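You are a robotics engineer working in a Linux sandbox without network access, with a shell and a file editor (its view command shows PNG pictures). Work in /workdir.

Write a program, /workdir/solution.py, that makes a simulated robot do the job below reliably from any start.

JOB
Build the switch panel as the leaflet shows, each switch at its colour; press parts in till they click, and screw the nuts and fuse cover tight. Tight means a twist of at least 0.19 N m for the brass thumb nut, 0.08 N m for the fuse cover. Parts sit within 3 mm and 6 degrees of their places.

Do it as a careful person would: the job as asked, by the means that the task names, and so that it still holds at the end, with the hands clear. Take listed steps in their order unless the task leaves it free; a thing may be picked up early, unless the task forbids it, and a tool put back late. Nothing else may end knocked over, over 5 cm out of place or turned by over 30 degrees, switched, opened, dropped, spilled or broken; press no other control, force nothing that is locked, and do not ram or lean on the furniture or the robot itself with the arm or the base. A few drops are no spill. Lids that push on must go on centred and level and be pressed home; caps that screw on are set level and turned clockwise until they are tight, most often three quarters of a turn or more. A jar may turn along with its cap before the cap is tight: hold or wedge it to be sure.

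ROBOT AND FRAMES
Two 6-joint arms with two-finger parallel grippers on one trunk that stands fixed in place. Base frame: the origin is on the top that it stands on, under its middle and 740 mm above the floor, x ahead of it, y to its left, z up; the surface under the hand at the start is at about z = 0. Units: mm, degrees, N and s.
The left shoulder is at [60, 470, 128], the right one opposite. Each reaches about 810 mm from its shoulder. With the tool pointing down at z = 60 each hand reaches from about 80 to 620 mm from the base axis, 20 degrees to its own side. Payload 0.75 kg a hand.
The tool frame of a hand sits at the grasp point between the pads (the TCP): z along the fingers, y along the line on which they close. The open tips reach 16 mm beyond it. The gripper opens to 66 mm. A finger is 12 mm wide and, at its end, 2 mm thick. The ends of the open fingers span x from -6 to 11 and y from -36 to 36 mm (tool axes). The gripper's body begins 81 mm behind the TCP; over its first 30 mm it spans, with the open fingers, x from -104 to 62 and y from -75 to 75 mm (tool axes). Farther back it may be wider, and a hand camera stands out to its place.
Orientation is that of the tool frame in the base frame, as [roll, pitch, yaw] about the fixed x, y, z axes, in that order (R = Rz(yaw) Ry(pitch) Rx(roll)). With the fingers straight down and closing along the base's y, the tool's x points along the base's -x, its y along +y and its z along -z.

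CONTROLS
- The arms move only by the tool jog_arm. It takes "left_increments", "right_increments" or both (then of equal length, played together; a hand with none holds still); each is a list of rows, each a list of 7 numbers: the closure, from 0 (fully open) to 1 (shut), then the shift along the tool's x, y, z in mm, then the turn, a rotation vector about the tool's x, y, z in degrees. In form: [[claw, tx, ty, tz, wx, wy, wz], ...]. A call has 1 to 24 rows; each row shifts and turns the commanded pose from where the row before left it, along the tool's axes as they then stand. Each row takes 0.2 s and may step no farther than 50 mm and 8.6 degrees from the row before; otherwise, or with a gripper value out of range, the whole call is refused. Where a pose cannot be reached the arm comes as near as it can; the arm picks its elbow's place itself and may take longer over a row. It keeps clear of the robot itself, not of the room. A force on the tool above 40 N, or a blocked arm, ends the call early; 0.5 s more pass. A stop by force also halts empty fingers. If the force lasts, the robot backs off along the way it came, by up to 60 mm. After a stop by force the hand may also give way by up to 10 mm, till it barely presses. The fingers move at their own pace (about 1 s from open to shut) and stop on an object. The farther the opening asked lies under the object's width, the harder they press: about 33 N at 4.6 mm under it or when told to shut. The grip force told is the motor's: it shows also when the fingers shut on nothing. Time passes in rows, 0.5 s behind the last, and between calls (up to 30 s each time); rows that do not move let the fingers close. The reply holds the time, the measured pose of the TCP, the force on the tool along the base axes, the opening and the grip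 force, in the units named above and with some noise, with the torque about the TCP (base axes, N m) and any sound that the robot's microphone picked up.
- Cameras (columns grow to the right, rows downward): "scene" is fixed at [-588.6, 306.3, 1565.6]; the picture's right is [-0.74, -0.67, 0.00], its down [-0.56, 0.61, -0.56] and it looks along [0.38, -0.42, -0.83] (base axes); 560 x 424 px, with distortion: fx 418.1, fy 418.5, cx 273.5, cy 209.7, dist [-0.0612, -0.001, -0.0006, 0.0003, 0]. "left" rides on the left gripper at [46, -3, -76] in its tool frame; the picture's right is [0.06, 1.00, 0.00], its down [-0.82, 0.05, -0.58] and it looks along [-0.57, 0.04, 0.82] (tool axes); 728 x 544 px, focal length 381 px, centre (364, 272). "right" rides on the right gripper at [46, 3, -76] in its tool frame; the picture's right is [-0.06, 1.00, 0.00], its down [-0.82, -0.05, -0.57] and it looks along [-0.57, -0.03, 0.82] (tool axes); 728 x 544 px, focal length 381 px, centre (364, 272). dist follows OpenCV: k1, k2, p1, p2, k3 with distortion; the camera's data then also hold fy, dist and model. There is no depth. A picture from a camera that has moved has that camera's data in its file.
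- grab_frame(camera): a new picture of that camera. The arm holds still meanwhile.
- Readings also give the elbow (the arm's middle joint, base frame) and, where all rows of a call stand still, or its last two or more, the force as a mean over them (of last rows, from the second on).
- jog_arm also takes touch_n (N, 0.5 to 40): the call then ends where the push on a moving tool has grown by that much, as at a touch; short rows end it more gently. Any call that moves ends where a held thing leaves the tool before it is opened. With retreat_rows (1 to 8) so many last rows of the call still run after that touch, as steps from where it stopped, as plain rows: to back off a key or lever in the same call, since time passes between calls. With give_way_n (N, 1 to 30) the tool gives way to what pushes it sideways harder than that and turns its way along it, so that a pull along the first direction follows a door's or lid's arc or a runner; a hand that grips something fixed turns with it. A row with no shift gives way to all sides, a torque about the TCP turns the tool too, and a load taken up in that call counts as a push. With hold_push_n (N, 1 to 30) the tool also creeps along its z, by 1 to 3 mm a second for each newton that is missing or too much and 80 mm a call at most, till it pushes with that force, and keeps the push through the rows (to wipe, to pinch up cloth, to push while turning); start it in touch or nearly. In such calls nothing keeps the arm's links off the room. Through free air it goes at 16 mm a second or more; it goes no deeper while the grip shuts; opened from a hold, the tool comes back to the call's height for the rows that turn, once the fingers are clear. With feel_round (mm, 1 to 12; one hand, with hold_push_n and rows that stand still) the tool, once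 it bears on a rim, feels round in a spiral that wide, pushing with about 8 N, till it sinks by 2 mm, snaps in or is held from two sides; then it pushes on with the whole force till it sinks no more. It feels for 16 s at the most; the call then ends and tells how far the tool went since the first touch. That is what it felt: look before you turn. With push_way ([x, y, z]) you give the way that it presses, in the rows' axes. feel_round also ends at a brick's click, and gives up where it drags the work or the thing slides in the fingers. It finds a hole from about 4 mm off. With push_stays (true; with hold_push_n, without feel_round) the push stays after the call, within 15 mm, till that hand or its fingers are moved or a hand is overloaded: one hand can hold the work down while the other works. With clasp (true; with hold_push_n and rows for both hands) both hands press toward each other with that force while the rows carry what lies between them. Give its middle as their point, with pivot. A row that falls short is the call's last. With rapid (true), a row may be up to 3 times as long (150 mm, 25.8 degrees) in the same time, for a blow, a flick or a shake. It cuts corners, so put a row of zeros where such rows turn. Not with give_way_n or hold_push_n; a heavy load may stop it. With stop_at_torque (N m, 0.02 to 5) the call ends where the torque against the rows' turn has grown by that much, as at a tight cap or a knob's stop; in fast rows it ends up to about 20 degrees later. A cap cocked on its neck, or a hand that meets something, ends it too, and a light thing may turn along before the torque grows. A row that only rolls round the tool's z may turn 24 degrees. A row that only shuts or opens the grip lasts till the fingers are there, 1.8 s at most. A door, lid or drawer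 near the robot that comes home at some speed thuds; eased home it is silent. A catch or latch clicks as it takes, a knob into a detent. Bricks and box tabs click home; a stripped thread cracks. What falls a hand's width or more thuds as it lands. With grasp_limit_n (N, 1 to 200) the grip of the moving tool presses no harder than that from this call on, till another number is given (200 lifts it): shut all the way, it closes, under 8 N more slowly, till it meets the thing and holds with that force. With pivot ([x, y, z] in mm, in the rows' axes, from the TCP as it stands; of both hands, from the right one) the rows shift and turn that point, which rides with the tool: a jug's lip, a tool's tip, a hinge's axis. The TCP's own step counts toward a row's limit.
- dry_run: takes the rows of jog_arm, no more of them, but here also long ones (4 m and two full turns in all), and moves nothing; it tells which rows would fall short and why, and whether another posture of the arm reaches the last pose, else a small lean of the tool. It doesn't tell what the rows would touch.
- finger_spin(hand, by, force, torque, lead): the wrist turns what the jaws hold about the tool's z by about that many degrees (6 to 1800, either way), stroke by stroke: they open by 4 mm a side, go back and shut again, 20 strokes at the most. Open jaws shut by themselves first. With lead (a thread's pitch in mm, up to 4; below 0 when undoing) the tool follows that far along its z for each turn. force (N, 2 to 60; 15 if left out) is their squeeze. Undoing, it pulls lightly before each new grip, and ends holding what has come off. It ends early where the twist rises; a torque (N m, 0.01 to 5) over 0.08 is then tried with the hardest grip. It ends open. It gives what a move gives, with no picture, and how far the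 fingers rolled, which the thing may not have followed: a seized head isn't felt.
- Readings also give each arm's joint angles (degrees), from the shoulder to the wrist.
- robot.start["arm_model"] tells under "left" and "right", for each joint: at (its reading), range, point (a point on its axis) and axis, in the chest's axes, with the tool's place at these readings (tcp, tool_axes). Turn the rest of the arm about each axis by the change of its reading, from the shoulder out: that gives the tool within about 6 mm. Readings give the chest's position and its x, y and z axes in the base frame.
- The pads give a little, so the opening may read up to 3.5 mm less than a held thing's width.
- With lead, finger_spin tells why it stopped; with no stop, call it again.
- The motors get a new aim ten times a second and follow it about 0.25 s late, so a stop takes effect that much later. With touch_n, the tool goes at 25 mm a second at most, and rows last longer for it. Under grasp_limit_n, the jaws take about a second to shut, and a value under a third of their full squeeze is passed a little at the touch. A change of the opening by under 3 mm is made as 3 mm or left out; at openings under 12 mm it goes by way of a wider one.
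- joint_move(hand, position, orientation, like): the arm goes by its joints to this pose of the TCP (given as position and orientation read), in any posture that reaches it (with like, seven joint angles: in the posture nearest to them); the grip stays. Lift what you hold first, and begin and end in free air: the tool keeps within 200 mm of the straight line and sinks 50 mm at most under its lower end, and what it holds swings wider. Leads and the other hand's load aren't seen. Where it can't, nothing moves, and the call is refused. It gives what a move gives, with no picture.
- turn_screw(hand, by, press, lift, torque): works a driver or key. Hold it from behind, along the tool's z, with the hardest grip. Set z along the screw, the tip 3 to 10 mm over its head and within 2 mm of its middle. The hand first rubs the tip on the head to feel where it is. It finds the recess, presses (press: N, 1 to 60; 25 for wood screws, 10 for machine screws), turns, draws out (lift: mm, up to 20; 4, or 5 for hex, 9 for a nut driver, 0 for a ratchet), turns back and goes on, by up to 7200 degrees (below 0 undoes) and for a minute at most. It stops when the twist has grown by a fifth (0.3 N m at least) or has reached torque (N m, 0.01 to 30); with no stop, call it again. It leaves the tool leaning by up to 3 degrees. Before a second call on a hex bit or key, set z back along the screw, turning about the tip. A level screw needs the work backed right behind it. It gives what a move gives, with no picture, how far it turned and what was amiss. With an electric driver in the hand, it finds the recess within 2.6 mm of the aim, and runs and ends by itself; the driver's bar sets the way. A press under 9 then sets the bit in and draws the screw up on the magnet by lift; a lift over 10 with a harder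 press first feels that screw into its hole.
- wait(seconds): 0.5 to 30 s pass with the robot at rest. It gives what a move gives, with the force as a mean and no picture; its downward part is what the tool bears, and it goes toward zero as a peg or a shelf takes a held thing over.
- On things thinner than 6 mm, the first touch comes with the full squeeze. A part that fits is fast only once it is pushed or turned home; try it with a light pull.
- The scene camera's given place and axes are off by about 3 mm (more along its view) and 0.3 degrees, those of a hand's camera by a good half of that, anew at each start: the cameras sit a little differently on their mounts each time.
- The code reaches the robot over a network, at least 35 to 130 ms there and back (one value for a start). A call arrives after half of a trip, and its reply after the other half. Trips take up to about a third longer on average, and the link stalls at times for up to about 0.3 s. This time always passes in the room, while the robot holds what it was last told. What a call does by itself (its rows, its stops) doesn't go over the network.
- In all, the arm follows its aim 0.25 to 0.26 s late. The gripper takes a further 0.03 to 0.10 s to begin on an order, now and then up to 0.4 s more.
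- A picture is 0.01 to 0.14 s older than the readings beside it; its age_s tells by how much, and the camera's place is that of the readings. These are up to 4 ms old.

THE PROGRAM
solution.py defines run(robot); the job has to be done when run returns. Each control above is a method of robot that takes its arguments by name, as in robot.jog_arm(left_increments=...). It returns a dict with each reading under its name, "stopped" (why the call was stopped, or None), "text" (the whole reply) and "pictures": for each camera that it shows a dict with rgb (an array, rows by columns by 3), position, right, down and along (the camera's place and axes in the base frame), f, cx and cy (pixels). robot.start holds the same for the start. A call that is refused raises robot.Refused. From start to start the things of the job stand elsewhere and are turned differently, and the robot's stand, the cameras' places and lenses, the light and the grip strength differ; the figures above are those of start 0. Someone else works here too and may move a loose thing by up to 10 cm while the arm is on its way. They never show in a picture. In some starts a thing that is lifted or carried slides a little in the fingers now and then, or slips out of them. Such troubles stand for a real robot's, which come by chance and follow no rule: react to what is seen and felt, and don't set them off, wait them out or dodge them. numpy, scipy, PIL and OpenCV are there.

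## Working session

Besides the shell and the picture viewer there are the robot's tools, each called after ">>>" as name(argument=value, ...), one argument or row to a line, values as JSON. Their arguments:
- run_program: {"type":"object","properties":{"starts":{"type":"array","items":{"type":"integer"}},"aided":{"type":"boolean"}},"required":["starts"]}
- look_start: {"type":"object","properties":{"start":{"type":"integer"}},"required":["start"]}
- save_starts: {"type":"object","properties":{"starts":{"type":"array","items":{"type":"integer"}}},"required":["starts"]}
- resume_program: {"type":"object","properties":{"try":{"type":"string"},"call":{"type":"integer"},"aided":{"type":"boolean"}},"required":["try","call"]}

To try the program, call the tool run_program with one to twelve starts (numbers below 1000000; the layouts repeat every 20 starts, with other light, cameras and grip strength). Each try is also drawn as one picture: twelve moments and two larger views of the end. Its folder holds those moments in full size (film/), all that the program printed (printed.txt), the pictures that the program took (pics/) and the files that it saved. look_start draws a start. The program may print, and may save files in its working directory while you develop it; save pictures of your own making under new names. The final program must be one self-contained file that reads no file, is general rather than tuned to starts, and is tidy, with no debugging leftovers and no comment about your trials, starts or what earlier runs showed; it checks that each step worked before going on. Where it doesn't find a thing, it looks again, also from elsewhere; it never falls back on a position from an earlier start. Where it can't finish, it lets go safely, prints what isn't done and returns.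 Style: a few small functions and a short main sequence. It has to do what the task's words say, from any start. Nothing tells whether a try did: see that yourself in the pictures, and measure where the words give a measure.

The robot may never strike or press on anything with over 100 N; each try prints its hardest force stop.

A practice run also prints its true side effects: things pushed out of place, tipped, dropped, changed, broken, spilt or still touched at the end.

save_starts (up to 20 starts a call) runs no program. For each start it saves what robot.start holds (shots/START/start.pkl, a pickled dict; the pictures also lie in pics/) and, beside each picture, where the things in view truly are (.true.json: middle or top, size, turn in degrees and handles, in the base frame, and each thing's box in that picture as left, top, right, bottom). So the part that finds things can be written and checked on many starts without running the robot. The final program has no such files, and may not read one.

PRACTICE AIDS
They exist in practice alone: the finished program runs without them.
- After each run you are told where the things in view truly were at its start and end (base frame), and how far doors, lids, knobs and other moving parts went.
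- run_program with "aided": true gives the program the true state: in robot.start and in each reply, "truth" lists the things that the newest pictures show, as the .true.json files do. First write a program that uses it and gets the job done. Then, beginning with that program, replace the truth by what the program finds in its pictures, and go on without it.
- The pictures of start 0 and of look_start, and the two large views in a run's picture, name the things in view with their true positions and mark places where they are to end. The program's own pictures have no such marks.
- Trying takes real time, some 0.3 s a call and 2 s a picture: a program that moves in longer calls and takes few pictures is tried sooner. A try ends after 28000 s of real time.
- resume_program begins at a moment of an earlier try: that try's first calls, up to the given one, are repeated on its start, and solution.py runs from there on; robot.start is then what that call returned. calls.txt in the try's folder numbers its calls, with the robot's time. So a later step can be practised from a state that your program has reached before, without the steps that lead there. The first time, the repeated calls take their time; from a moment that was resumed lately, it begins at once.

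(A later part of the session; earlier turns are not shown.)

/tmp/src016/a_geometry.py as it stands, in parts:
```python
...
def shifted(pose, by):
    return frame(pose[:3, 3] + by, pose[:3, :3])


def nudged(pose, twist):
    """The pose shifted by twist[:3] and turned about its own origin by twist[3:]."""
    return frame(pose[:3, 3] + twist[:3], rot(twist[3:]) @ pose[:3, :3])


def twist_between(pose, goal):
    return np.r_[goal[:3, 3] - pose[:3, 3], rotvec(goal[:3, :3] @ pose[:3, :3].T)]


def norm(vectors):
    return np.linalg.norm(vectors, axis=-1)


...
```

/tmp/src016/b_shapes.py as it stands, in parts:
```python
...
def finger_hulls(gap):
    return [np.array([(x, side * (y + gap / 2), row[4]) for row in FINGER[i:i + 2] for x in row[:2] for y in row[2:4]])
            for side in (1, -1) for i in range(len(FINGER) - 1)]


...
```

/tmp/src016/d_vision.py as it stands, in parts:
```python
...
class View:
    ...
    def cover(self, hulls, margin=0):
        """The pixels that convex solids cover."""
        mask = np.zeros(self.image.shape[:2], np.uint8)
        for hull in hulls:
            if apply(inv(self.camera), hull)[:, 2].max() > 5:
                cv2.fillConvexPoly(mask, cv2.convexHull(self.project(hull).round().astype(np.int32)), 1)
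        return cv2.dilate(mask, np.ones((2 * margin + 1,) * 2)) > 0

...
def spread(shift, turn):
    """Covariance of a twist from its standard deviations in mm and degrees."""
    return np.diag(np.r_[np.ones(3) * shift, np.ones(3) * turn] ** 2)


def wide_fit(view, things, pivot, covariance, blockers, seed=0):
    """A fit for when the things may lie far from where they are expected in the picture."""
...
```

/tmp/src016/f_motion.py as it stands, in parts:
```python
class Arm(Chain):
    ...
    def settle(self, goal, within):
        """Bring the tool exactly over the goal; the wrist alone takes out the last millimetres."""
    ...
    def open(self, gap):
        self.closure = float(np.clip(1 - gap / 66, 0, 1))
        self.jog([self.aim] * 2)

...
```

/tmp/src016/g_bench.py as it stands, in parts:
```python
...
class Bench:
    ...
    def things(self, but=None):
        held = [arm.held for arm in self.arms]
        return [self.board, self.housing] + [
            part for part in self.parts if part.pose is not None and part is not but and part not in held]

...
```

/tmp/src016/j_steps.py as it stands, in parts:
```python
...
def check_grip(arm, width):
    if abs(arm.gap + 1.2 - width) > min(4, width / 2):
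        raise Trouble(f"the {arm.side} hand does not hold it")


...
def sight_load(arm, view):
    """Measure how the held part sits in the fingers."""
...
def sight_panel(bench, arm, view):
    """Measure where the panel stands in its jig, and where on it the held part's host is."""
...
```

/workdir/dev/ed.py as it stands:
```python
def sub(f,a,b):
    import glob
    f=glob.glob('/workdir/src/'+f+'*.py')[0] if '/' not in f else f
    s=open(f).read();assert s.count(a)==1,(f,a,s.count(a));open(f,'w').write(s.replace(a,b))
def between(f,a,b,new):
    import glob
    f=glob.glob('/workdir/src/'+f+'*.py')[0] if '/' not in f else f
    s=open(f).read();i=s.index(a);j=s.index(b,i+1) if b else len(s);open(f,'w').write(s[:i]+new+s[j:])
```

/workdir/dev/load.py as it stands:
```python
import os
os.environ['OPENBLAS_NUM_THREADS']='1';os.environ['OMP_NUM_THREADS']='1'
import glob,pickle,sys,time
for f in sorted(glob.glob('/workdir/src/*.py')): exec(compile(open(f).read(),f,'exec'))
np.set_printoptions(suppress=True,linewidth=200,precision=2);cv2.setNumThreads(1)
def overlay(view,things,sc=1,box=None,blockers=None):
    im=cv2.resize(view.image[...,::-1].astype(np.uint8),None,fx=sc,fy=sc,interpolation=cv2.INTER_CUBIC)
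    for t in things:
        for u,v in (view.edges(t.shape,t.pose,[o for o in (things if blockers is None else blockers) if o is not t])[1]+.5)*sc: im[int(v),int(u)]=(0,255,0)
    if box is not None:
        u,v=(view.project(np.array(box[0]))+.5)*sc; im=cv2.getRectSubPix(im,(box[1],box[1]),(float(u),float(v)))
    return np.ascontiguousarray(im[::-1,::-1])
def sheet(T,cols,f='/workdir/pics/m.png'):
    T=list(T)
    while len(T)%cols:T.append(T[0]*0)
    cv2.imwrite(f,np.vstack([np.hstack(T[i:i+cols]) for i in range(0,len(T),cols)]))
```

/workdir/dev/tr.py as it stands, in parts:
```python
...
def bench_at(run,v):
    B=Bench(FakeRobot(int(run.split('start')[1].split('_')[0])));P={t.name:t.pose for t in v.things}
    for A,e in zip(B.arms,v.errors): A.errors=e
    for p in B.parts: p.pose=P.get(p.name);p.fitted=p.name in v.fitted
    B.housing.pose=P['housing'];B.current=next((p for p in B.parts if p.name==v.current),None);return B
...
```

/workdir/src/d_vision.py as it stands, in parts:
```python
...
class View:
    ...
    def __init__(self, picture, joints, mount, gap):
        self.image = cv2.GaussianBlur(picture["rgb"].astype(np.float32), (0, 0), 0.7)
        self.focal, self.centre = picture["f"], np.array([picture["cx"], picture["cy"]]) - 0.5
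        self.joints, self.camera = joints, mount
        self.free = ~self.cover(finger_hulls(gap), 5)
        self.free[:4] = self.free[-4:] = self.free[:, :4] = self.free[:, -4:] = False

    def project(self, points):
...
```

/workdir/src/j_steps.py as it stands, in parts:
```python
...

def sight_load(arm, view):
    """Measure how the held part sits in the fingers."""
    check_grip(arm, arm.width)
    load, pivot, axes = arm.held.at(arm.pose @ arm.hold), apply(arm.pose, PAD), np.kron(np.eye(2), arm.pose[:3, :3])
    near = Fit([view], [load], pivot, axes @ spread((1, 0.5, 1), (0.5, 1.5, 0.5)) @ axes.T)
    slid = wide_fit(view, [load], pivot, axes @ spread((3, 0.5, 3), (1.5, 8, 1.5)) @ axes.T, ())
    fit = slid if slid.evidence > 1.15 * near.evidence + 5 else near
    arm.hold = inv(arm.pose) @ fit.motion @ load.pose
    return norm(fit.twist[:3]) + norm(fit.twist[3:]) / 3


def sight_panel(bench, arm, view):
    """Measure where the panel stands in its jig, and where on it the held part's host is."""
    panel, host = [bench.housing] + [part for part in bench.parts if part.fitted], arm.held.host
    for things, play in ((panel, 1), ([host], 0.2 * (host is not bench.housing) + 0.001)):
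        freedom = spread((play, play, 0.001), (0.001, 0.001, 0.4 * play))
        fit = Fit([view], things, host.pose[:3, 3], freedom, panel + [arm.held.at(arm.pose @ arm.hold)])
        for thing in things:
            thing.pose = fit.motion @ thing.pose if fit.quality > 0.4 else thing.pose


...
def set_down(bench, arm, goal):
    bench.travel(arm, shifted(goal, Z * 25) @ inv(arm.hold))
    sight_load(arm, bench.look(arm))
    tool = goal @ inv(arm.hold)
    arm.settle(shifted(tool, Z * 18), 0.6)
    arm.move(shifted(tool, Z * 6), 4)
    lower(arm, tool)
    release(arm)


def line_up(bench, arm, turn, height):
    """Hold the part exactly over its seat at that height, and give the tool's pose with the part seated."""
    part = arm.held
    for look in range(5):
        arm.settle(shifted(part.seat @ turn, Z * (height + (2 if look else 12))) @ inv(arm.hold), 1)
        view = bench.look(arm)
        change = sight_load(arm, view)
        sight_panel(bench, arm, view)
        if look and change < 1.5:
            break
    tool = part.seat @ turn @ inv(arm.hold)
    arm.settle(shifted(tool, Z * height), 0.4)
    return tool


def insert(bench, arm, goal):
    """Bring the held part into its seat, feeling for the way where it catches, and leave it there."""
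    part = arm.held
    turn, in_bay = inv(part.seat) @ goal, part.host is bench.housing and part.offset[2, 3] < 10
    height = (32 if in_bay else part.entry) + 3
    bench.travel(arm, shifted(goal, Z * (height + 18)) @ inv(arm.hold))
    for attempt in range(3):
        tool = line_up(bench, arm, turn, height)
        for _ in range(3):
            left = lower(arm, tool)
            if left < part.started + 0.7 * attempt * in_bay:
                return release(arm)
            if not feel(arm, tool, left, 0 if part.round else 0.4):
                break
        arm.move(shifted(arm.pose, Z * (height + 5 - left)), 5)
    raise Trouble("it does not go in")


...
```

```bash
cd /workdir && ./mk; ./lg 016_start0 | grep -v "^ look" | awk '/== right nut/{p=1} /== red/{p=0} p' | grep -v " tw " | cut -c1-160 | head -30; echo; ./lg 016_start46 | grep -v "^ look" | awk '/== left nut/{p=1} /== red/{p=0} p' | grep -v " tw \| load" | cut -c1-150 | head -70
```

```text
== right nut call 487 cpu 85
 seen True [-114.3 -329.1 14.7] tilt 0 yaw -0 proud inf TRUE [-64. 131.] z59.0 t0 TRUE [-114. -329.] z15.0 t0
 move right pitch 0 final [-64.6 -131.8 59.] tilt 0 yaw 15
 RECOVER call 499 <run_path>.Trouble: the right hand does not hold it ['install', 'advance', 'pick', 'check_grip']
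== right nut call 503 cpu 87
 found right nut [-55.4 -318.5 14.9] tilt 0 yaw -0 | red switch [-60. 215. 19.] tilt 0 yaw 0 | green switch [-60. 315. 19.] tilt 0 yaw 0 | blue switch [-60. 265
 seen False [-55.4 -318.5 14.9] tilt 0 yaw -0 proud inf TRUE [-64. 131.] z59.0 t0 TRUE [-55. -318.] z15.0 t0
 seen True [-55.3 -318.6 15.] tilt 0 yaw -0 proud inf TRUE [-64. 131.] z59.0 t0 TRUE [-55. -318.] z15.0 t0
 move right pitch 0 final [-64.6 -131.8 59.] tilt 0 yaw 75
 picked gap 22.40 hold [0.2 0.1 -1. -0.5 0.2 0.]
 load 0.48 [-0.2 0. -0.3 0. 0.4 -0.] gap 22.40
 load 0.41 [0.1 0.3 0.3 0. 0.1 -0.] gap 22.40
 lined [-0.2 -0. 11. -0.1 -0.2 -0.2] host [-64.5 -0.5 15.]
 lowered [-0.1 0.3 4.3 -0.1 0. 0.3] [-0.1 -1.1 4.9]
== right nut call 547 cpu 91
 seen True [-65.4 -131.4 63.6] tilt 0 yaw 75 proud 4.58 TRUE [-65. 130.] z59.0 t0 TRUE [-66. -132.] z64.0 t0
 TEXT 1148.20 ['stopped in row 24 (right hand): the torque grew by the amount asked; the commanded pose is now the measured on']
 TEXT 1192.20 ['stopped in row 2 (right hand): the torque grew by the amount asked; the commanded pose is now the measured one']
 TEXT 1224.00 ['stopped in row 2 (right hand): the held thing left the tool; the commanded pose is now the measured one']
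 RECOVER call 667 <run_path>.Trouble: the right arm stopped: stopped in row 2 (right hand): the held thing left the tool; the commanded pose is now the measured
== right nut call 671 cpu 92
 seen True [-64.6 -130.8 59.1] tilt 0 yaw 75 proud 0.07 TRUE [-65. 131.] z59.0 t0 TRUE [-64. -131.] z59.0 t0
 TEXT 1254.50 ['stopped in row 2 (right hand): the torque grew by the amount asked; the commanded pose is now the measured one']
 TEXT 1299.00 ['stopped in row 2 (right hand): the torque grew by the amount asked; the commanded pose is now the measured one']
== right nut call 739 cpu 94
 seen True [-65.4 -131.2 59.] tilt 0 yaw 75 proud 0.02 TRUE [-64. 131.] z59.0 t0 TRUE [-65. -131.] z59.0 t0

== left nut call 346 cpu 80
 seen True [-194.5 -183.9 12.9] tilt 180 yaw -0 proud inf TRUE [-194. -184.] z0.0 t180
 move right pitch -140 STAGE [20. -260. 26.8] tilt 90 yaw 180
 RECOVER call 358 <run_path>.Trouble: it has moved ['install', 'advance', 'pick']
== left nut call 362 cpu 84
 found left nut [-187.3 -108.3 13.] tilt 180 yaw 0 | right nut [-89. -363.9 5.3] tilt 47 yaw 1 | red switch [-60. 215. 19.] tilt 0 yaw 0 | green switc
 seen False [-187.3 -108.3 13.] tilt 180 yaw 0 proud inf TRUE [-187. -109.] z0.0 t180
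 seen True [-187.4 -108.3 13.1] tilt 180 yaw 0 proud inf TRUE [-187. -109.] z0.0 t180
 move right pitch -140 STAGE [20. -260. 26.8] tilt 90 yaw -180
 picked gap 22.40 hold [0.4 -0. -0.5 -0.2 -0.3 0.]
 lowered [0.5 -0.7 0.4 -0.2 -0.2 0.] [-1.4 0.3 5.8]
== left nut call 414 cpu 91
 seen True [21.2 -262. 27.3] tilt 90 yaw -0 proud inf TRUE [21. -269.] z12.0 t90
 move right pitch 50 STAGE [-130. -40. 15.] tilt 0 yaw 30
 picked gap 22.40 hold [0.8 0. 0.6 -0. 0. -0.2]
 lowered [-1.2 -0.6 -0.9 -0.3 -0.4 0.1] [-1.9 0. 5.5]
== left nut call 451 cpu 93
 seen True [-131.5 -40.4 14.7] tilt 0 yaw -0 proud inf TRUE [-131. -40.] z15.0 t0
 move left pitch 0 final [-64.7 130.8 59.] tilt 0 yaw -60
 picked gap 22.40 hold [-1. -0. -0.2 0.2 -0.6 0.1]
 lined [-0.2 -0. 11.3 -0.1 0.4 -0.3] host [-64.4 -0.5 15.]
 lowered [-0.6 0. 4.4 -0.2 -0.1 -0.] [-1.7 0.6 8.3]
== left nut call 496 cpu 97
 seen True [-64.7 130.5 63.4] tilt 0 yaw -60 proud 4.44 TRUE [-65. 131.] z64.0 t0
 TEXT 1075.80 ['stopped in row 24 (left hand): the torque grew by the amount asked; the commanded pose is now the measured one']
== left nut call 572 cpu 98
 seen True [-64.8 130.6 58.9] tilt 0 yaw -60 proud -0.15 TRUE [-65. 131.] z59.0 t0
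== right nut call 577 cpu 98
 seen True [-89.2 -365. 4.6] tilt 45 yaw 3 proud inf TRUE [-88. -369.] z-6.0 t45 TRUE [-65. 131.] z59.0 t0
 move right pitch 0 final [-64.1 -131.5 59.] tilt 0 yaw 135
 picked gap 22.40 hold [0.1 0. -0.2 -0.3 0.2 0.2]
 lined [0.2 0.2 12.2 -0. -0.3 0.1] host [-64.8 -0.3 15.]
 lowered [0.7 0.2 7.5 0.4 -0.3 0.2] [-1.7 -1.9 6.7]
 FEEL True [0.2 -0.1 4.7 -0.1 0. 0.3] [-0.4 1.2 2.3]
 lowered [0.3 -0.1 4.7 -0.1 0.1 0.2] [-1.8 -2.1 5.4]
== right nut call 617 cpu 101
 seen True [-65.7 -131.4 63.6] tilt 0 yaw 135 proud 4.62 TRUE [-65. -132.] z64.0 t0 TRUE [-65. 130.] z59.0 t0
 TEXT 1315.00 ['stopped in row 24 (right hand): the torque grew by the amount asked; the commanded pose is now the measured on']
 TEXT 1358.50 ['stopped in row 2 (right hand): the torque grew by the amount asked; the commanded pose is now the measured one']
 TEXT 1398.40 ['stopped in row 2 (right hand): the torque grew by the amount asked; the commanded pose is now the measured one']
 TEXT 1439.50 ['stopped in row 2 (right hand): the torque grew by the amount asked; the commanded pose is now the measured one']
 TEXT 1477.00 ['stopped in row 3 (right hand): the torque grew by the amount asked; the commanded pose is now the measured one']
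 TEXT 1502.10 ['stopped in row 1 (right hand): the held thing left the tool; the commanded pose is now the measured one']
 RECOVER call 847 <run_path>.Trouble: the right arm stopped: stopped in row 1 (right hand): the held thing left the tool; the commanded pose is now th
== right nut call 851 cpu 103
 seen True [-65.3 -130.7 59.2] tilt 0 yaw 135 proud 0.20 TRUE [-64. -130.] z59.0 t0 TRUE [-64. 132.] z59.0 t0
 TEXT 1535.00 ['stopped in row 2 (right hand): the torque grew by the amount asked; the commanded pose is now the measured one']
 TEXT 1581.40 ['stopped in row 2 (right hand): the torque grew by the amount asked; the commanded pose is now the measured one']
 TEXT 1621.70 ['stopped in row 3 (right hand): the torque grew by the amount asked; the commanded pose is now the measured one']
 TEXT 1658.60 ['stopped in row 2 (right hand): the torque grew by the amount asked; the commanded pose is now the measured one']
 TEXT 1702.90 ['stopped in row 2 (right hand): the torque grew by the amount asked; the commanded pose is now the measured one']
 TEXT 1742.90 ['stopped in row 2 (right hand): the torque grew by the amount asked; the commanded pose is now the measured one']
 TEXT 1783.80 ['stopped in row 2 (right hand): the torque grew by the amount asked; the commanded pose is now the measured one']
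 TEXT 1825.30 ['stopped in row 2 (right hand): the torque grew by the amount asked; the commanded pose is now the measured one']
 TEXT 1868.90 ['stopped in row 2 (right hand): the torque grew by the amount asked; the commanded pose is now the measured one']
 TEXT 1907.80 ['stopped in row 2 (right hand): the torque grew by the amount asked; the commanded pose is now the measured one']
 TEXT 1948.50 ['stopped in row 2 (right hand): the torque grew by the amount asked; the commanded pose is now the measured one']
 TEXT 1990.90 ['stopped in row 2 (right hand): the torque grew by the amount asked; the commanded pose is now the measured one']
 TEXT 2014.10 ['stopped in row 2 (right hand): the held thing left the tool; the commanded pose is now the measured one']
 RECOVER call 1328 <run_path>.Trouble: the right arm stopped: stopped in row 2 (right hand): the held thing left the tool; the commanded pose is now t
== right nut call 1332 cpu 105
 seen True [-64.9 -130.7 58.9] tilt 0 yaw 135 proud -0.06 TRUE [-64. -131.] z59.0 t0 TRUE [-64. 131.] z59.0 t0
 TEXT 2041.60 ['stopped in row 2 (right hand): the torque grew by the amount asked; the commanded pose is now the measured one']
 TEXT 2080.80 ['stopped in row 2 (right hand): the torque grew by the amount asked; the commanded pose is now the measured one']
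 TEXT 2103.90 ['stopped in row 2 (right hand): the held thing left the tool; the commanded pose is now the measured one']
 RECOVER call 1404 <run_path>.Trouble: the right arm stopped: stopped in row 2 (right hand): the held thing left the tool; the commanded pose is now t
== right nut call 1408 cpu 106
 seen True [-65.3 -130.6 59.1] tilt 0 yaw 135 proud 0.07 TRUE [-65. -130.] z59.0 t0 TRUE [-65. 132.] z59.0 t0
 TEXT 2132.30 ['stopped in row 3 (right hand): the torque grew by the amount asked; the commanded pose is now the measured one']
 TEXT 2174.30 ['stopped in row 3 (right hand): the torque grew by the amount asked; the commanded pose is now the measured one']
```

```bash
cd /workdir && ./lg 016_start49 | grep -v "^ look" | awk '/== LED/{p=1} /== fascia/{p=0} p' | cut -c1-160 | head -12; ./lg 016_start58 | awk '/== fuse call/{p=1} /== fuse cover/{p=0} p' | cut -c1-130 | head -70
```

```text
== LED driver call 166 cpu 63
 seen True [-132.1 308. 15.1] tilt 0 yaw 30 proud inf TRUE [-132. 308.] z15.0 t0
 move left pitch 0 final [-65.1 69.8 21.] tilt 0 yaw 0
 FORCE ['advance', 'pick'] call 180 [-127.4 304.8 43.9] [-3.7 5.2 23.3]
 FORCE ['advance', 'pick'] call 181 [-126.5 303.4 43.4] [-4.8 8.8 34.6]
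 RECOVER call 182 <run_path>.Trouble: the left hand does not hold it ['install', 'advance', 'pick', 'check_grip']
== LED driver call 186 cpu 65
 found LED driver [-121.3 266.1 40.1] tilt 90 yaw -147 | fascia [50. 0. 37.] tilt 0 yaw 0 | left nut [-173. -285.1 -0.3] tilt 0 yaw 0 | right nut [63.3 -329.4 1
 seen False [-121.3 266.1 40.1] tilt 90 yaw -147 proud inf TRUE [-125. 272.] z15.0 t90
 seen True [-121.4 266. 40.1] tilt 90 yaw -147 proud inf TRUE [-125. 272.] z15.0 t90
 move left pitch 50 STAGE [50. 300. 15.] tilt 0 yaw -30
 picked gap 36.90 hold [8.4 0. 10. -0.2 -0.2 -0.4]
== fuse call 899 cpu 112
 look 115 r q 0.69 n 876 0.42
 look 116 r q 0.72 n 489 0.27
 seen True [-111.8 -269.3 19.1] tilt 4 yaw -0 proud inf TRUE [-110. -268.] z19.0 t0
 move right pitch 0 final [-65.2 -86.7 42.] tilt 0 yaw 30
 look 117 r q 0.70 n 792 0.16
 picked gap 4.90 hold [-0.6 -0.1 1.7 0.2 0. 0.2]
 look 118 r q 0.67 n 475 0.66
 load 9.16 [4.1 -1.2 4. 2.5 -4.4 0.2] gap 4.90
 look 119 r q 0.73 n 471 0.54
 load 0.80 [0.7 -0.6 -0.1 0.3 0.8 -0.] gap 4.90
 lined [-0.3 -0. 28.4 -0.9 0.2 0.1] host [-64.7 -2. 53.]
 lowered [0.2 0.1 21.1 0.3 -0.3 -0.] [1.5 -0.9 11.4]
 FEEL False [-1. -1.6 20.9 -0.7 -0.5 0.4] [-2.2 -4.1 12.8]
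 look 120 r q 0.78 n 476 0.48
 load 1.25 [0.3 -0.3 0.4 0.2 -0.9 -0.] gap 4.90
 look 121 r q 0.78 n 467 0.34
 load 0.67 [0.7 0.2 -0.1 0.1 1.3 0.] gap 4.90
 lined [-0.2 0.3 28.5 0. 0. -0.2] host [-64.7 -2. 53.]
 lowered [1. 0.6 20.6 0.1 -0.2 -0.] [0.7 -0.4 10.]
 FEEL False [-0.8 -0.1 20.3 -0.2 -0.5 0.4] [-2.5 -1.3 11.2]
 look 122 r q 0.80 n 472 0.41
 load 2.03 [2.4 0. 0.1 0.4 1.9 0.1] gap 5.10
 look 123 r q 0.79 n 458 0.51
 load 0.75 [0.9 -0.2 -0.3 0.2 1.8 0.] gap 5.10
 lined [0.3 -0. 28. 0.3 -0. -0.1] host [-64.7 -2. 53.]
 lowered [0.2 0.8 19.7 0.4 -0. 0.1] [-1.6 -1.1 7.6]
 FEEL False [-0.8 -1.2 19.5 -0.6 -0.7 0.5] [-1.4 -2.3 9.4]
 RECOVER call 960 <run_path>.Trouble: it does not go in ['install', 'advance', 'insert']
 look 124 r q 0.77 n 307 0.33
 load 6.42 [-9.8 1.7 0.6 -2.5 -15.7 -0.3] gap 5.10
 lowered [-0.5 -0.4 5.9 -0. 0.2 0.1] [1.4 -0.3 12.1]
== fuse call 975 cpu 119
 look 125 r q 0.73 n 869 0.62
 look 126 r q 0.68 n 482 0.48
 found fuse [-86. -251.2 33.9] tilt 89 yaw -56 | fuse cover [108.4 -84.9 15.6] tilt 0 yaw 0
 seen False [-86. -251.2 33.9] tilt 89 yaw -56 proud inf TRUE [-99. -260.] z30.0 t90
 look 127 r q 0.72 n 840 0.36
 look 128 r q 0.65 n 488 0.71
 look 129 r q 0.68 n 553 0.30
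 look 130 r q 0.79 n 446 0.18
 seen True [-86.3 -251.1 34.] tilt 89 yaw -56 proud inf TRUE [-99. -260.] z30.0 t90
 move right pitch 30 final [-64.8 -88. 42.] tilt 0 yaw -0
 look 131 r q 0.66 n 702 0.06
 RECOVER call 1012 <run_path>.Trouble: the right hand does not hold it ['install', 'advance', 'pick', 'check_grip']
== fuse call 1016 cpu 127
 look 132 r q 0.74 n 811 0.29
 look 133 r q 0.67 n 504 0.74
 look 134 r q 0.69 n 556 0.43
 seen True [-84.7 -252. 33.6] tilt 89 yaw -57 proud inf TRUE [-98. -260.] z30.0 t90
 move right pitch 30 final [-64.8 -88. 42.] tilt 0 yaw -0
 look 135 r q 0.65 n 708 0.03
 picked gap 4.90 hold [2.4 0. 1.4 -0.3 -0.3 0.3]
 look 136 r q 0.78 n 328 0.20
 load 0.74 [-0.2 0. 0.2 0. -1. 0.] gap 4.90
 look 137 r q 0.78 n 343 0.14
 load 0.34 [-0.3 -0.1 0.2 -0. -0.2 -0.] gap 4.90
 lined [0.1 -0.1 29. 0. -0. -0.2] host [-64.7 -1.8 53.]
 lowered [0.1 0.5 0.9 0.2 -0.1 0.1] [-1. 2.5 11.]
== fuse call 1070 cpu 133
 look 138 r q 0.77 n 968 0.40
 look 139 r q 0.78 n 908 0.22
 seen True [-64.8 -87.9 41.2] tilt 0 yaw 0 proud -0.83 TRUE [-65. -87.] z42.0 t180
```

```bash
cd /workdir && cat > dev/tw.py <<'EOF'
import sys,glob,re
for r in sorted(glob.glob('/workdir/runs/'+sys.argv[1]+'*')):
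    out={};cur=None
    for l in open(r+'/log.txt'):
        if l.startswith('=='): cur=l[3:].split(' call')[0]
        if l.startswith('    tw'): w=l.split();out.setdefault(cur,[]).append((int(w[1]),int(round(100*float(w[2])))))
    for k,v in out.items():
        i=next((i for i,(a,t) in enumerate(v) if -45<a<-30 and i+1<len(v) and 0<=v[i+1][0]-a<6),len(v))
        print(r[-2:],k[:6],' '.join(str(t) for a,t in v[max(i-3,0):i]),'|',' '.join(str(t) for a,t in v[i:i+int(sys.argv[2])]))
EOF
python dev/tw.py 016 24; python dev/vw.py 016_start58 4 2 115@-110,-268,40,300 116@-110,-268,40,300 117@-110,-268,40,300 n117@-110,-268,40,300 118@300 n118@300 119@300 n119@300
```

```text
t0 left n 8 6 -8 | 18 20 17 13 6 4 20 24 30 25 36 31 37
t0 right  2 8 -14 | 19 17 3 10 16 18 24 31 33 29 26 6 5 12 17 26 24 -4 28 -3 2 -17 28 25
t0 fuse c 6 7 -17 | 20 17 15 22
42 left n 5 2 -16 | 21 26 23 28 32 29 35 35
42 right  2 6 -13 | 24 21 22 24 16 8 17 22 24 30 31 34 35
42 fuse c 3 1 -21 | 19 19 19
43 left n 10 9 -12 | 15 15 18 19 24 23 29 30 31 40
43 right  3 7 -8 | 12 17 19 20 21 23 28 29 28 24 24 22 19 15 12 13 15 30 33 31 35
43 fuse c 4 6 -15 | 19 15 19 13 14 8 18 18 18
44 left n 4 4 -11 | 19 18 16 13 9 6 12 23 22 33 19 29 28 32 27 26 17 16 13 12 8 -28 11 15
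44 right  4 7 -17 | 23 22 26 27 27 23 22 21 15 13 11 14 25 25 32 34 37
44 fuse c 12 | 6 2 7 3 3 6 4 6 6 3 3 4 5 6 5 9 11 4 0 3 7 4 4 2
46 left n 8 5 -12 | 13 9 12 17 17 21 25 27 31 33 33 34
46 right  4 1 -8 | 16 17 17 19 19 24 29 25 29 28 37 29 30 30 17 16 13 23 21 27 7 -10 23 20
46 fuse c 7 4 -17 | 16 12 21 15 20
48 left n 6 6 -15 | 12 17 21 24 24 29 28 31 30 27 25 33 11 15 19 26 31 32 35
48 right  4 4 -21 | 8 14 22 23 25 27 31 27 27 24 13 13 18 25 23 24 19 3 8 10 15 -19 13 16
48 fuse c 5 4 -11 | 16 15 17 18 22
49 left n 1 6 -19 | 24 27 28 31 36 39
49 right  7 1 -23 | 26 31 28 22 28 23 20 12 23 32 37 38
49 fuse c 6 3 -14 | 16 15 16 16 15 20 18 18
51 left n 5 5 -15 | 22 22 25 33 38 34
51 right  5 5 -22 | 26 29 31 35 43
51 fuse c 6 4 -16 | 18 13 20 20 17
54 left n 5 3 -11 | 12 16 21 22 26 25 30 33 34 33
54 right  5 5 -19 | 17 15 20 19 26 27 33 34 34
54 fuse c 2 3 -17 | 17 17 20
57 left n 4 -1 -20 | 23 30 28 31 33 38
57 right  7 5 -15 | 6 18 21 23 26 24 30 30 35 35
57 fuse c 4 -1 -16 | 15 20 15 15 21 19
58 left n 6 1 -17 | 24 26 32 29 27 24 17 16 17 22 30 32 35 42
58 right  5 5 -16 | 30 30 31 37
58 fuse c 4 7 -13 | 19 18 19
```

View /workdir/pics/m.png

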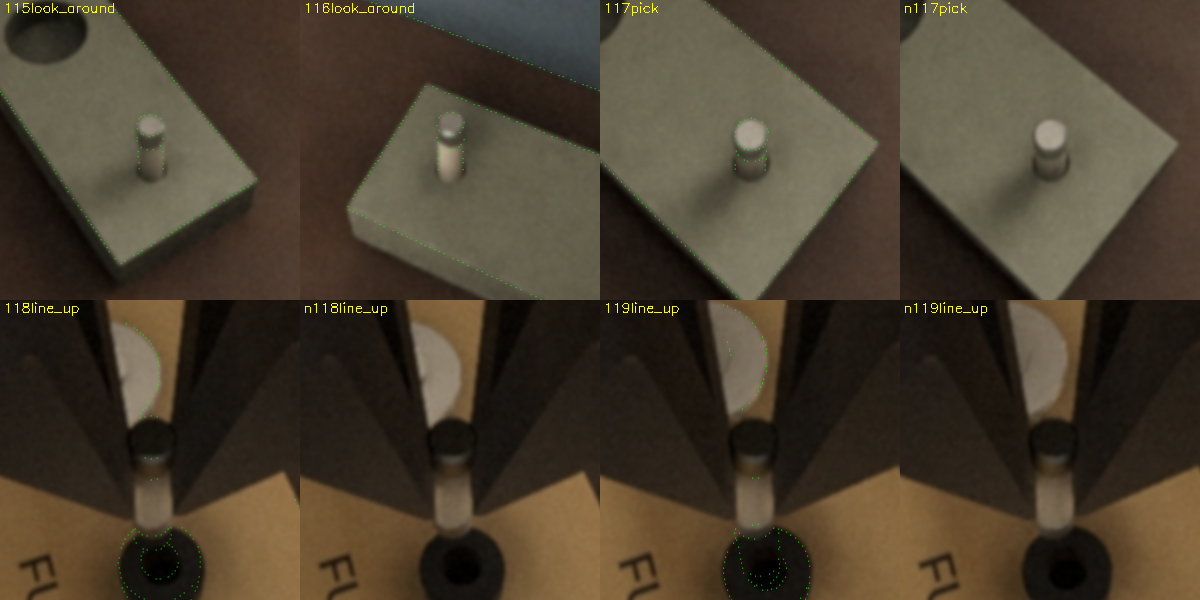

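```bash
cd /workdir && cat > dev/ev.py <<'EOF'
# notable events of a run: ev.py RUNPREFIX
import sys,glob,re
for r in sorted(glob.glob('/workdir/runs/'+sys.argv[1]+'*')):
    cur=None;look=0
    for l in open(r+'/log.txt'):
        l=re.sub(r' +',' ',l).replace('[ ','[').strip();w=l.split()
        if l.startswith('=='): cur=l[3:].split(' call')[0]
        if w[0]=='look': look=w[1]
        if (w[0]=='load' and float(w[1])>2.5) or w[0] in sys.argv[2:] or 'thud' in l or 'crack' in l: print(r.split('start')[1],cur,'v'+look,l[:110].replace('<run_path>.',''))
EOF
python dev/ev.py 016 FEEL FORCE | grep -v "^58 fuse v" | cut -c1-120
```

```text
0 terminal block v22 FEEL False [0.2 -0.6 3.5 -0.5 -0.6 -0.2] [-2.9 -1.1 11.1]
0 dimmer v33 FEEL True [-0.7 0.2 0.8 0.2 0.1 -0.1] [-1.6 0.8 8.6]
0 LED driver v40 FEEL True [-0.5 0. 0.2 0.1 0.2 -0. ] [-0.5 -0.7 8.9]
0 fascia v47 FEEL True [0.2 1.4 11.7 0.3 0. -0.2] [-0.6 -0.6 -0.2]
0 outlet v120 FEEL True [-0.5 0.2 14.7 -0.1 -0.5 0.3] [-0.7 1.5 3. ]
42 left nut v57 load 6.68 [0.7 -0. 6.4 0.6 0.4 -0. ] gap 22.80
42 left nut v58 FORCE ['insert', 'lower'] call 339 [-63.7 128.9 87.7] [-2.8 4.1 13.2]
42 fuse v121 FEEL True [0.3 -0.2 5.4 -0.2 0.1 0. ] [0.2 -0.2 1.1]
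42 fuse cover v133 FORCE ['insert', 'lower'] call 1040 [-64.2 -84.5 86.1] [0. 0. 14.4]
43 dimmer v30 load 3.26 [1.4 0.2 2.4 -0.1 1.8 -0.1] gap 32.90
43 green switch v83 FEEL True [-0.4 0.6 7.5 0.4 0.2 0. ] [-1. 0.1 0.8]
46 terminal block v22 FEEL False [-0.4 -1.1 3.1 -0.8 -0.4 -0.5] [-3.1 -1.7 10.1]
46 fascia v48 FEEL True [2.8 -5.5 15.2 -1.4 -0.5 -0.7] [-2.5 -2.4 7.7]
46 fascia v48 FEEL True [0.2 -0.8 9.7 -0.6 -0.8 0. ] [0.5 1.6 -0.5]
46 right nut v83 FEEL True [0.2 -0.1 4.7 -0.1 0. 0.3] [-0.4 1.2 2.3]
46 red switch v98 FEEL True [-0.2 0.9 8.3 0.3 0. 0.1] [0.1 0. 0.4]
46 knob v125 FEEL True [1. -1.8 6.2 -0.5 -0.3 0. ] [0. 1.3 1.1]
48 fascia v74 FEEL True [0.1 1.3 9. 0.5 -0.1 -0.1] [0.4 -3.1 0.6]
48 green switch v108 FEEL True [0.5 -0.1 10. -0.1 -0. 0.1] [-1. -1. 1.2]
48 fuse v144 FORCE ['insert', 'lower'] call 1241 [-63.4 -84.8 83. ] [-2. -2.1 14.6]
49 dimmer v30 load 4.20 [0.2 0.4 3.4 -0.1 2.1 -0.2] gap 32.90
49 LED driver v36 FORCE ['advance', 'pick'] call 180 [-127.4 304.8 43.9] [-3.7 5.2 23.3]
49 LED driver v36 FORCE ['advance', 'pick'] call 181 [-126.5 303.4 43.4] [-4.8 8.8 34.6]
49 right nut v76 FEEL True [-0.9 -1.2 4.4 -0.5 0. 0.2] [0.2 0. 1.9]
49 red switch v87 FORCE ['press', 'lower'] call 706 [-63.7 91.4 81.1] [0.9 3.7 13.8]
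49 knob v112 FEEL True [-1. -1.2 4.5 -0.7 0.1 0.3] [-0.6 0.3 0.9]
51 fuse cover v131 FORCE ['set_down', 'lower'] call 948 [-41.7 -280.3 33.8] [1.4 0.8 14. ]
52 terminal block v33 load 5.67 [-5.3 0.2 0.2 -0.2 0.7 -0.5] gap 24.90
52 terminal block v34 FEEL True [0.7 -0.3 2.4 -0.3 0.1 -0.2] [-0.5 1.3 0.4]
54 right nut v71 FEEL True [-0.3 -0.2 5.2 -0.4 0.3 -0.2] [-1.1 1.8 0.7]
57 terminal block v22 FEEL True [-0.4 -0.5 2. -0.4 -0.1 -0.5] [-0.5 1.1 7.9]
57 LED driver v37 load 5.96 [0.2 -0.7 5.5 0.1 1. 0.7] gap 48.80
57 fascia v44 load 5.32 [0.3 0.3 3.7 -0.1 -4.7 0.1] gap 57.40
57 fascia v45 FEEL True [-0.5 0.1 10.3 -0.2 -0. 0.1] [-0.1 1.4 -1.1]
57 right nut v65 FORCE ['insert', 'lower'] call 515 [-64.4 -128.2 79.8] [-0.9 -1.9 14. ]
57 blue switch v92 FEEL True [-0.1 0.3 9.9 0.1 -0. -0. ] [-0.5 -1.9 1.7]
57 knob v105 load 4.22 [-0.6 0.2 1.9 -1.1 5.5 0.1] gap 22.40
58 fascia v45 FEEL True [0.1 1.8 8.9 0.6 0. -0. ] [0.1 -0.4 0.1]
58 left nut v56 FORCE ['insert', 'lower'] call 340 [-63.5 127.9 81.1] [-1.4 6.1 15.2]
58 right nut v65 FEEL True [-0.8 0.2 5.6 -0.4 -0.5 0.3] [0.2 4. 0.3]
```

```bash
cd /workdir && cat > /tmp/e5.py <<'EOF'
exec(open('/workdir/dev/ed.py').read())
sub('d_','''        self.free = ~self.cover(finger_hulls(gap), 5)
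        self.free[:4] = self.free[-4:] = self.free[:, :4] = self.free[:, -4:] = False
''','''        self.free, self.between_fingers = (np.pad(~self.cover(finger_hulls(gap), margin)[4:-4, 4:-4], 4) for margin in (5, 2))
''')
between('j_','def sight_load','def sight_panel','''def sight_load(arm, views):
    """Measure how the held part sits in the fingers; behind it, the views show different things."""
    check_grip(arm, arm.width)
    load, views = [arm.held.at(arm.hold)], [copy.copy(view) for view in views]
    for view in views:
        view.camera, view.free = nudged(arm.mount, arm.errors[12:]), view.between_fingers
    firm, sliding = spread((1, 0.5, 1), (0.5, 1.5, 0.5)), spread((1.5, 0.5, 4), (1, 6, 1))
    near = Fit(views, load, PAD, firm)
    slid = max((Fit(views, load, PAD, sliding, (), (2, 1.2), wide_fit(view, load, PAD, sliding, ()).twist)
                for view in views), key=lambda fit: fit.evidence)
    fit = slid if slid.evidence > 1.15 * near.evidence + 5 and slid.quality > near.quality else near
    arm.hold = fit.motion @ arm.hold
    return norm(fit.twist[:3]) + norm(fit.twist[3:]) / 3


''')
sub('j_','sight_load(arm, bench.look(arm))','sight_load(arm, [bench.look(arm)])')
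between('j_','''    part = arm.held
    for look in range(5)''','    tool = part.seat @ turn @ inv','''    part, views = arm.held, []
    for above in (21, 12, 2, 12, 2):
        arm.settle(shifted(part.seat @ turn, Z * (height + above)) @ inv(arm.hold), 1 + above / 12)
        views.append(bench.look(arm))
        if views[1:]:
            change = sight_load(arm, views[-2:])
            sight_panel(bench, arm, views[-1])
            if above == 2 and change < 1.5:
                break
''')
sub('j_','Z * (height + 18)','Z * (height + 21)')
EOF
python /tmp/e5.py; cat > dev/t_load.py <<'EOF'
# replay sight_load on pairs of line_up views: t_load.py RUNPREFIX part
exec(open('/workdir/dev/tr.py').read())
T=[]
for r in sorted(glob.glob('/workdir/runs/'+sys.argv[1]+'*')):
    run=r.split('/')[-1];D=pickle.load(open(r+'/views.pkl','rb'))
    for i in range(1,len(D)-1):
        if D[i]['tag']=='line_up' and D[i-1]['tag']=='pick' and (D[i]['current'] in sys.argv[2:] or '%s:%d'%(run.split('start')[1],i) in sys.argv):
            V=list(load(run,lambda k,d:k in(i,i+1)).values());B=bench_at(run,V[0]);A=B.arms[V[0].side=='right'];A.mount=V[0].mount
            A.held=B.current;A.hold=h=inv(V[0].tool)@V[0].things[-1].pose;A.gap=V[0].gap;A.width=A.gap+1
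            c=sight_load(A,V);print(run,i,B.current.name,'%.1f'%c,twist_between(h,A.hold).round(1))
            v=V[1];v.camera=nudged(A.mount,A.errors[12:]);v.free=v.between_fingers;T.append(overlay(v,[A.held.at(A.hold)],2,((3,0,22),220)))
sheet(T,6)
EOF
python dev/t_load.py 016 fuse 42:57 43:30 49:30 57:37 57:44 57:105
```

```text
016_start0 128 fuse 0.2 [-0.1 -0.  -0.   0.1  0.  -0. ]
016_start42 57 left nut 6.7 [ 0.3 -0.   6.5  0.3  0.2 -0. ]
016_start42 120 fuse 0.4 [-0.  -0.3 -0.1  0.1  0.3 -0. ]
016_start43 30 dimmer 3.3 [ 1.1  0.2  2.5 -0.1  2.  -0.1]
016_start43 128 fuse 0.5 [ 0.2  0.4  0.2 -0.  -0.2 -0. ]
016_start44 135 fuse 0.3 [-0.2  0.1  0.1  0.1 -0.4  0. ]
016_start46 142 fuse 0.7 [-0.3 -0.2  0.4  0.1 -0.6 -0. ]
016_start48 143 fuse 0.2 [-0.2  0.   0.1 -0.1 -0.1 -0. ]
016_start49 30 dimmer 4.3 [ 0.4  0.4  3.6 -0.2  2.2 -0.2]
016_start49 129 fuse 0.2 [-0.2 -0.1 -0.  -0.1 -0.4 -0. ]
016_start51 123 fuse 0.6 [-0.1 -0.4 -0.2  0.2 -0.5 -0. ]
016_start54 124 fuse 0.4 [ 0.4 -0.1  0.1 -0.   0.3  0. ]
016_start57 37 LED driver 5.7 [ 0.2 -0.3  5.3  0.2  0.9  0.8]
016_start57 44 fascia 5.4 [ 0.3  0.2  3.8 -0.1 -4.7  0.1]
016_start57 105 knob 1.2 [ 0.   0.1  1.  -0.4  0.4  0. ]
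016_start57 123 fuse 0.5 [ 0.   0.1  0.3  0.  -0.3 -0. ]
016_start58 118 fuse 1.9 [-2.3 -0.2  0.2  0.2 -3.6  0. ]
016_start58 136 fuse 0.8 [-0.5  0.   0.2 -0.1 -1.3 -0. ]
```

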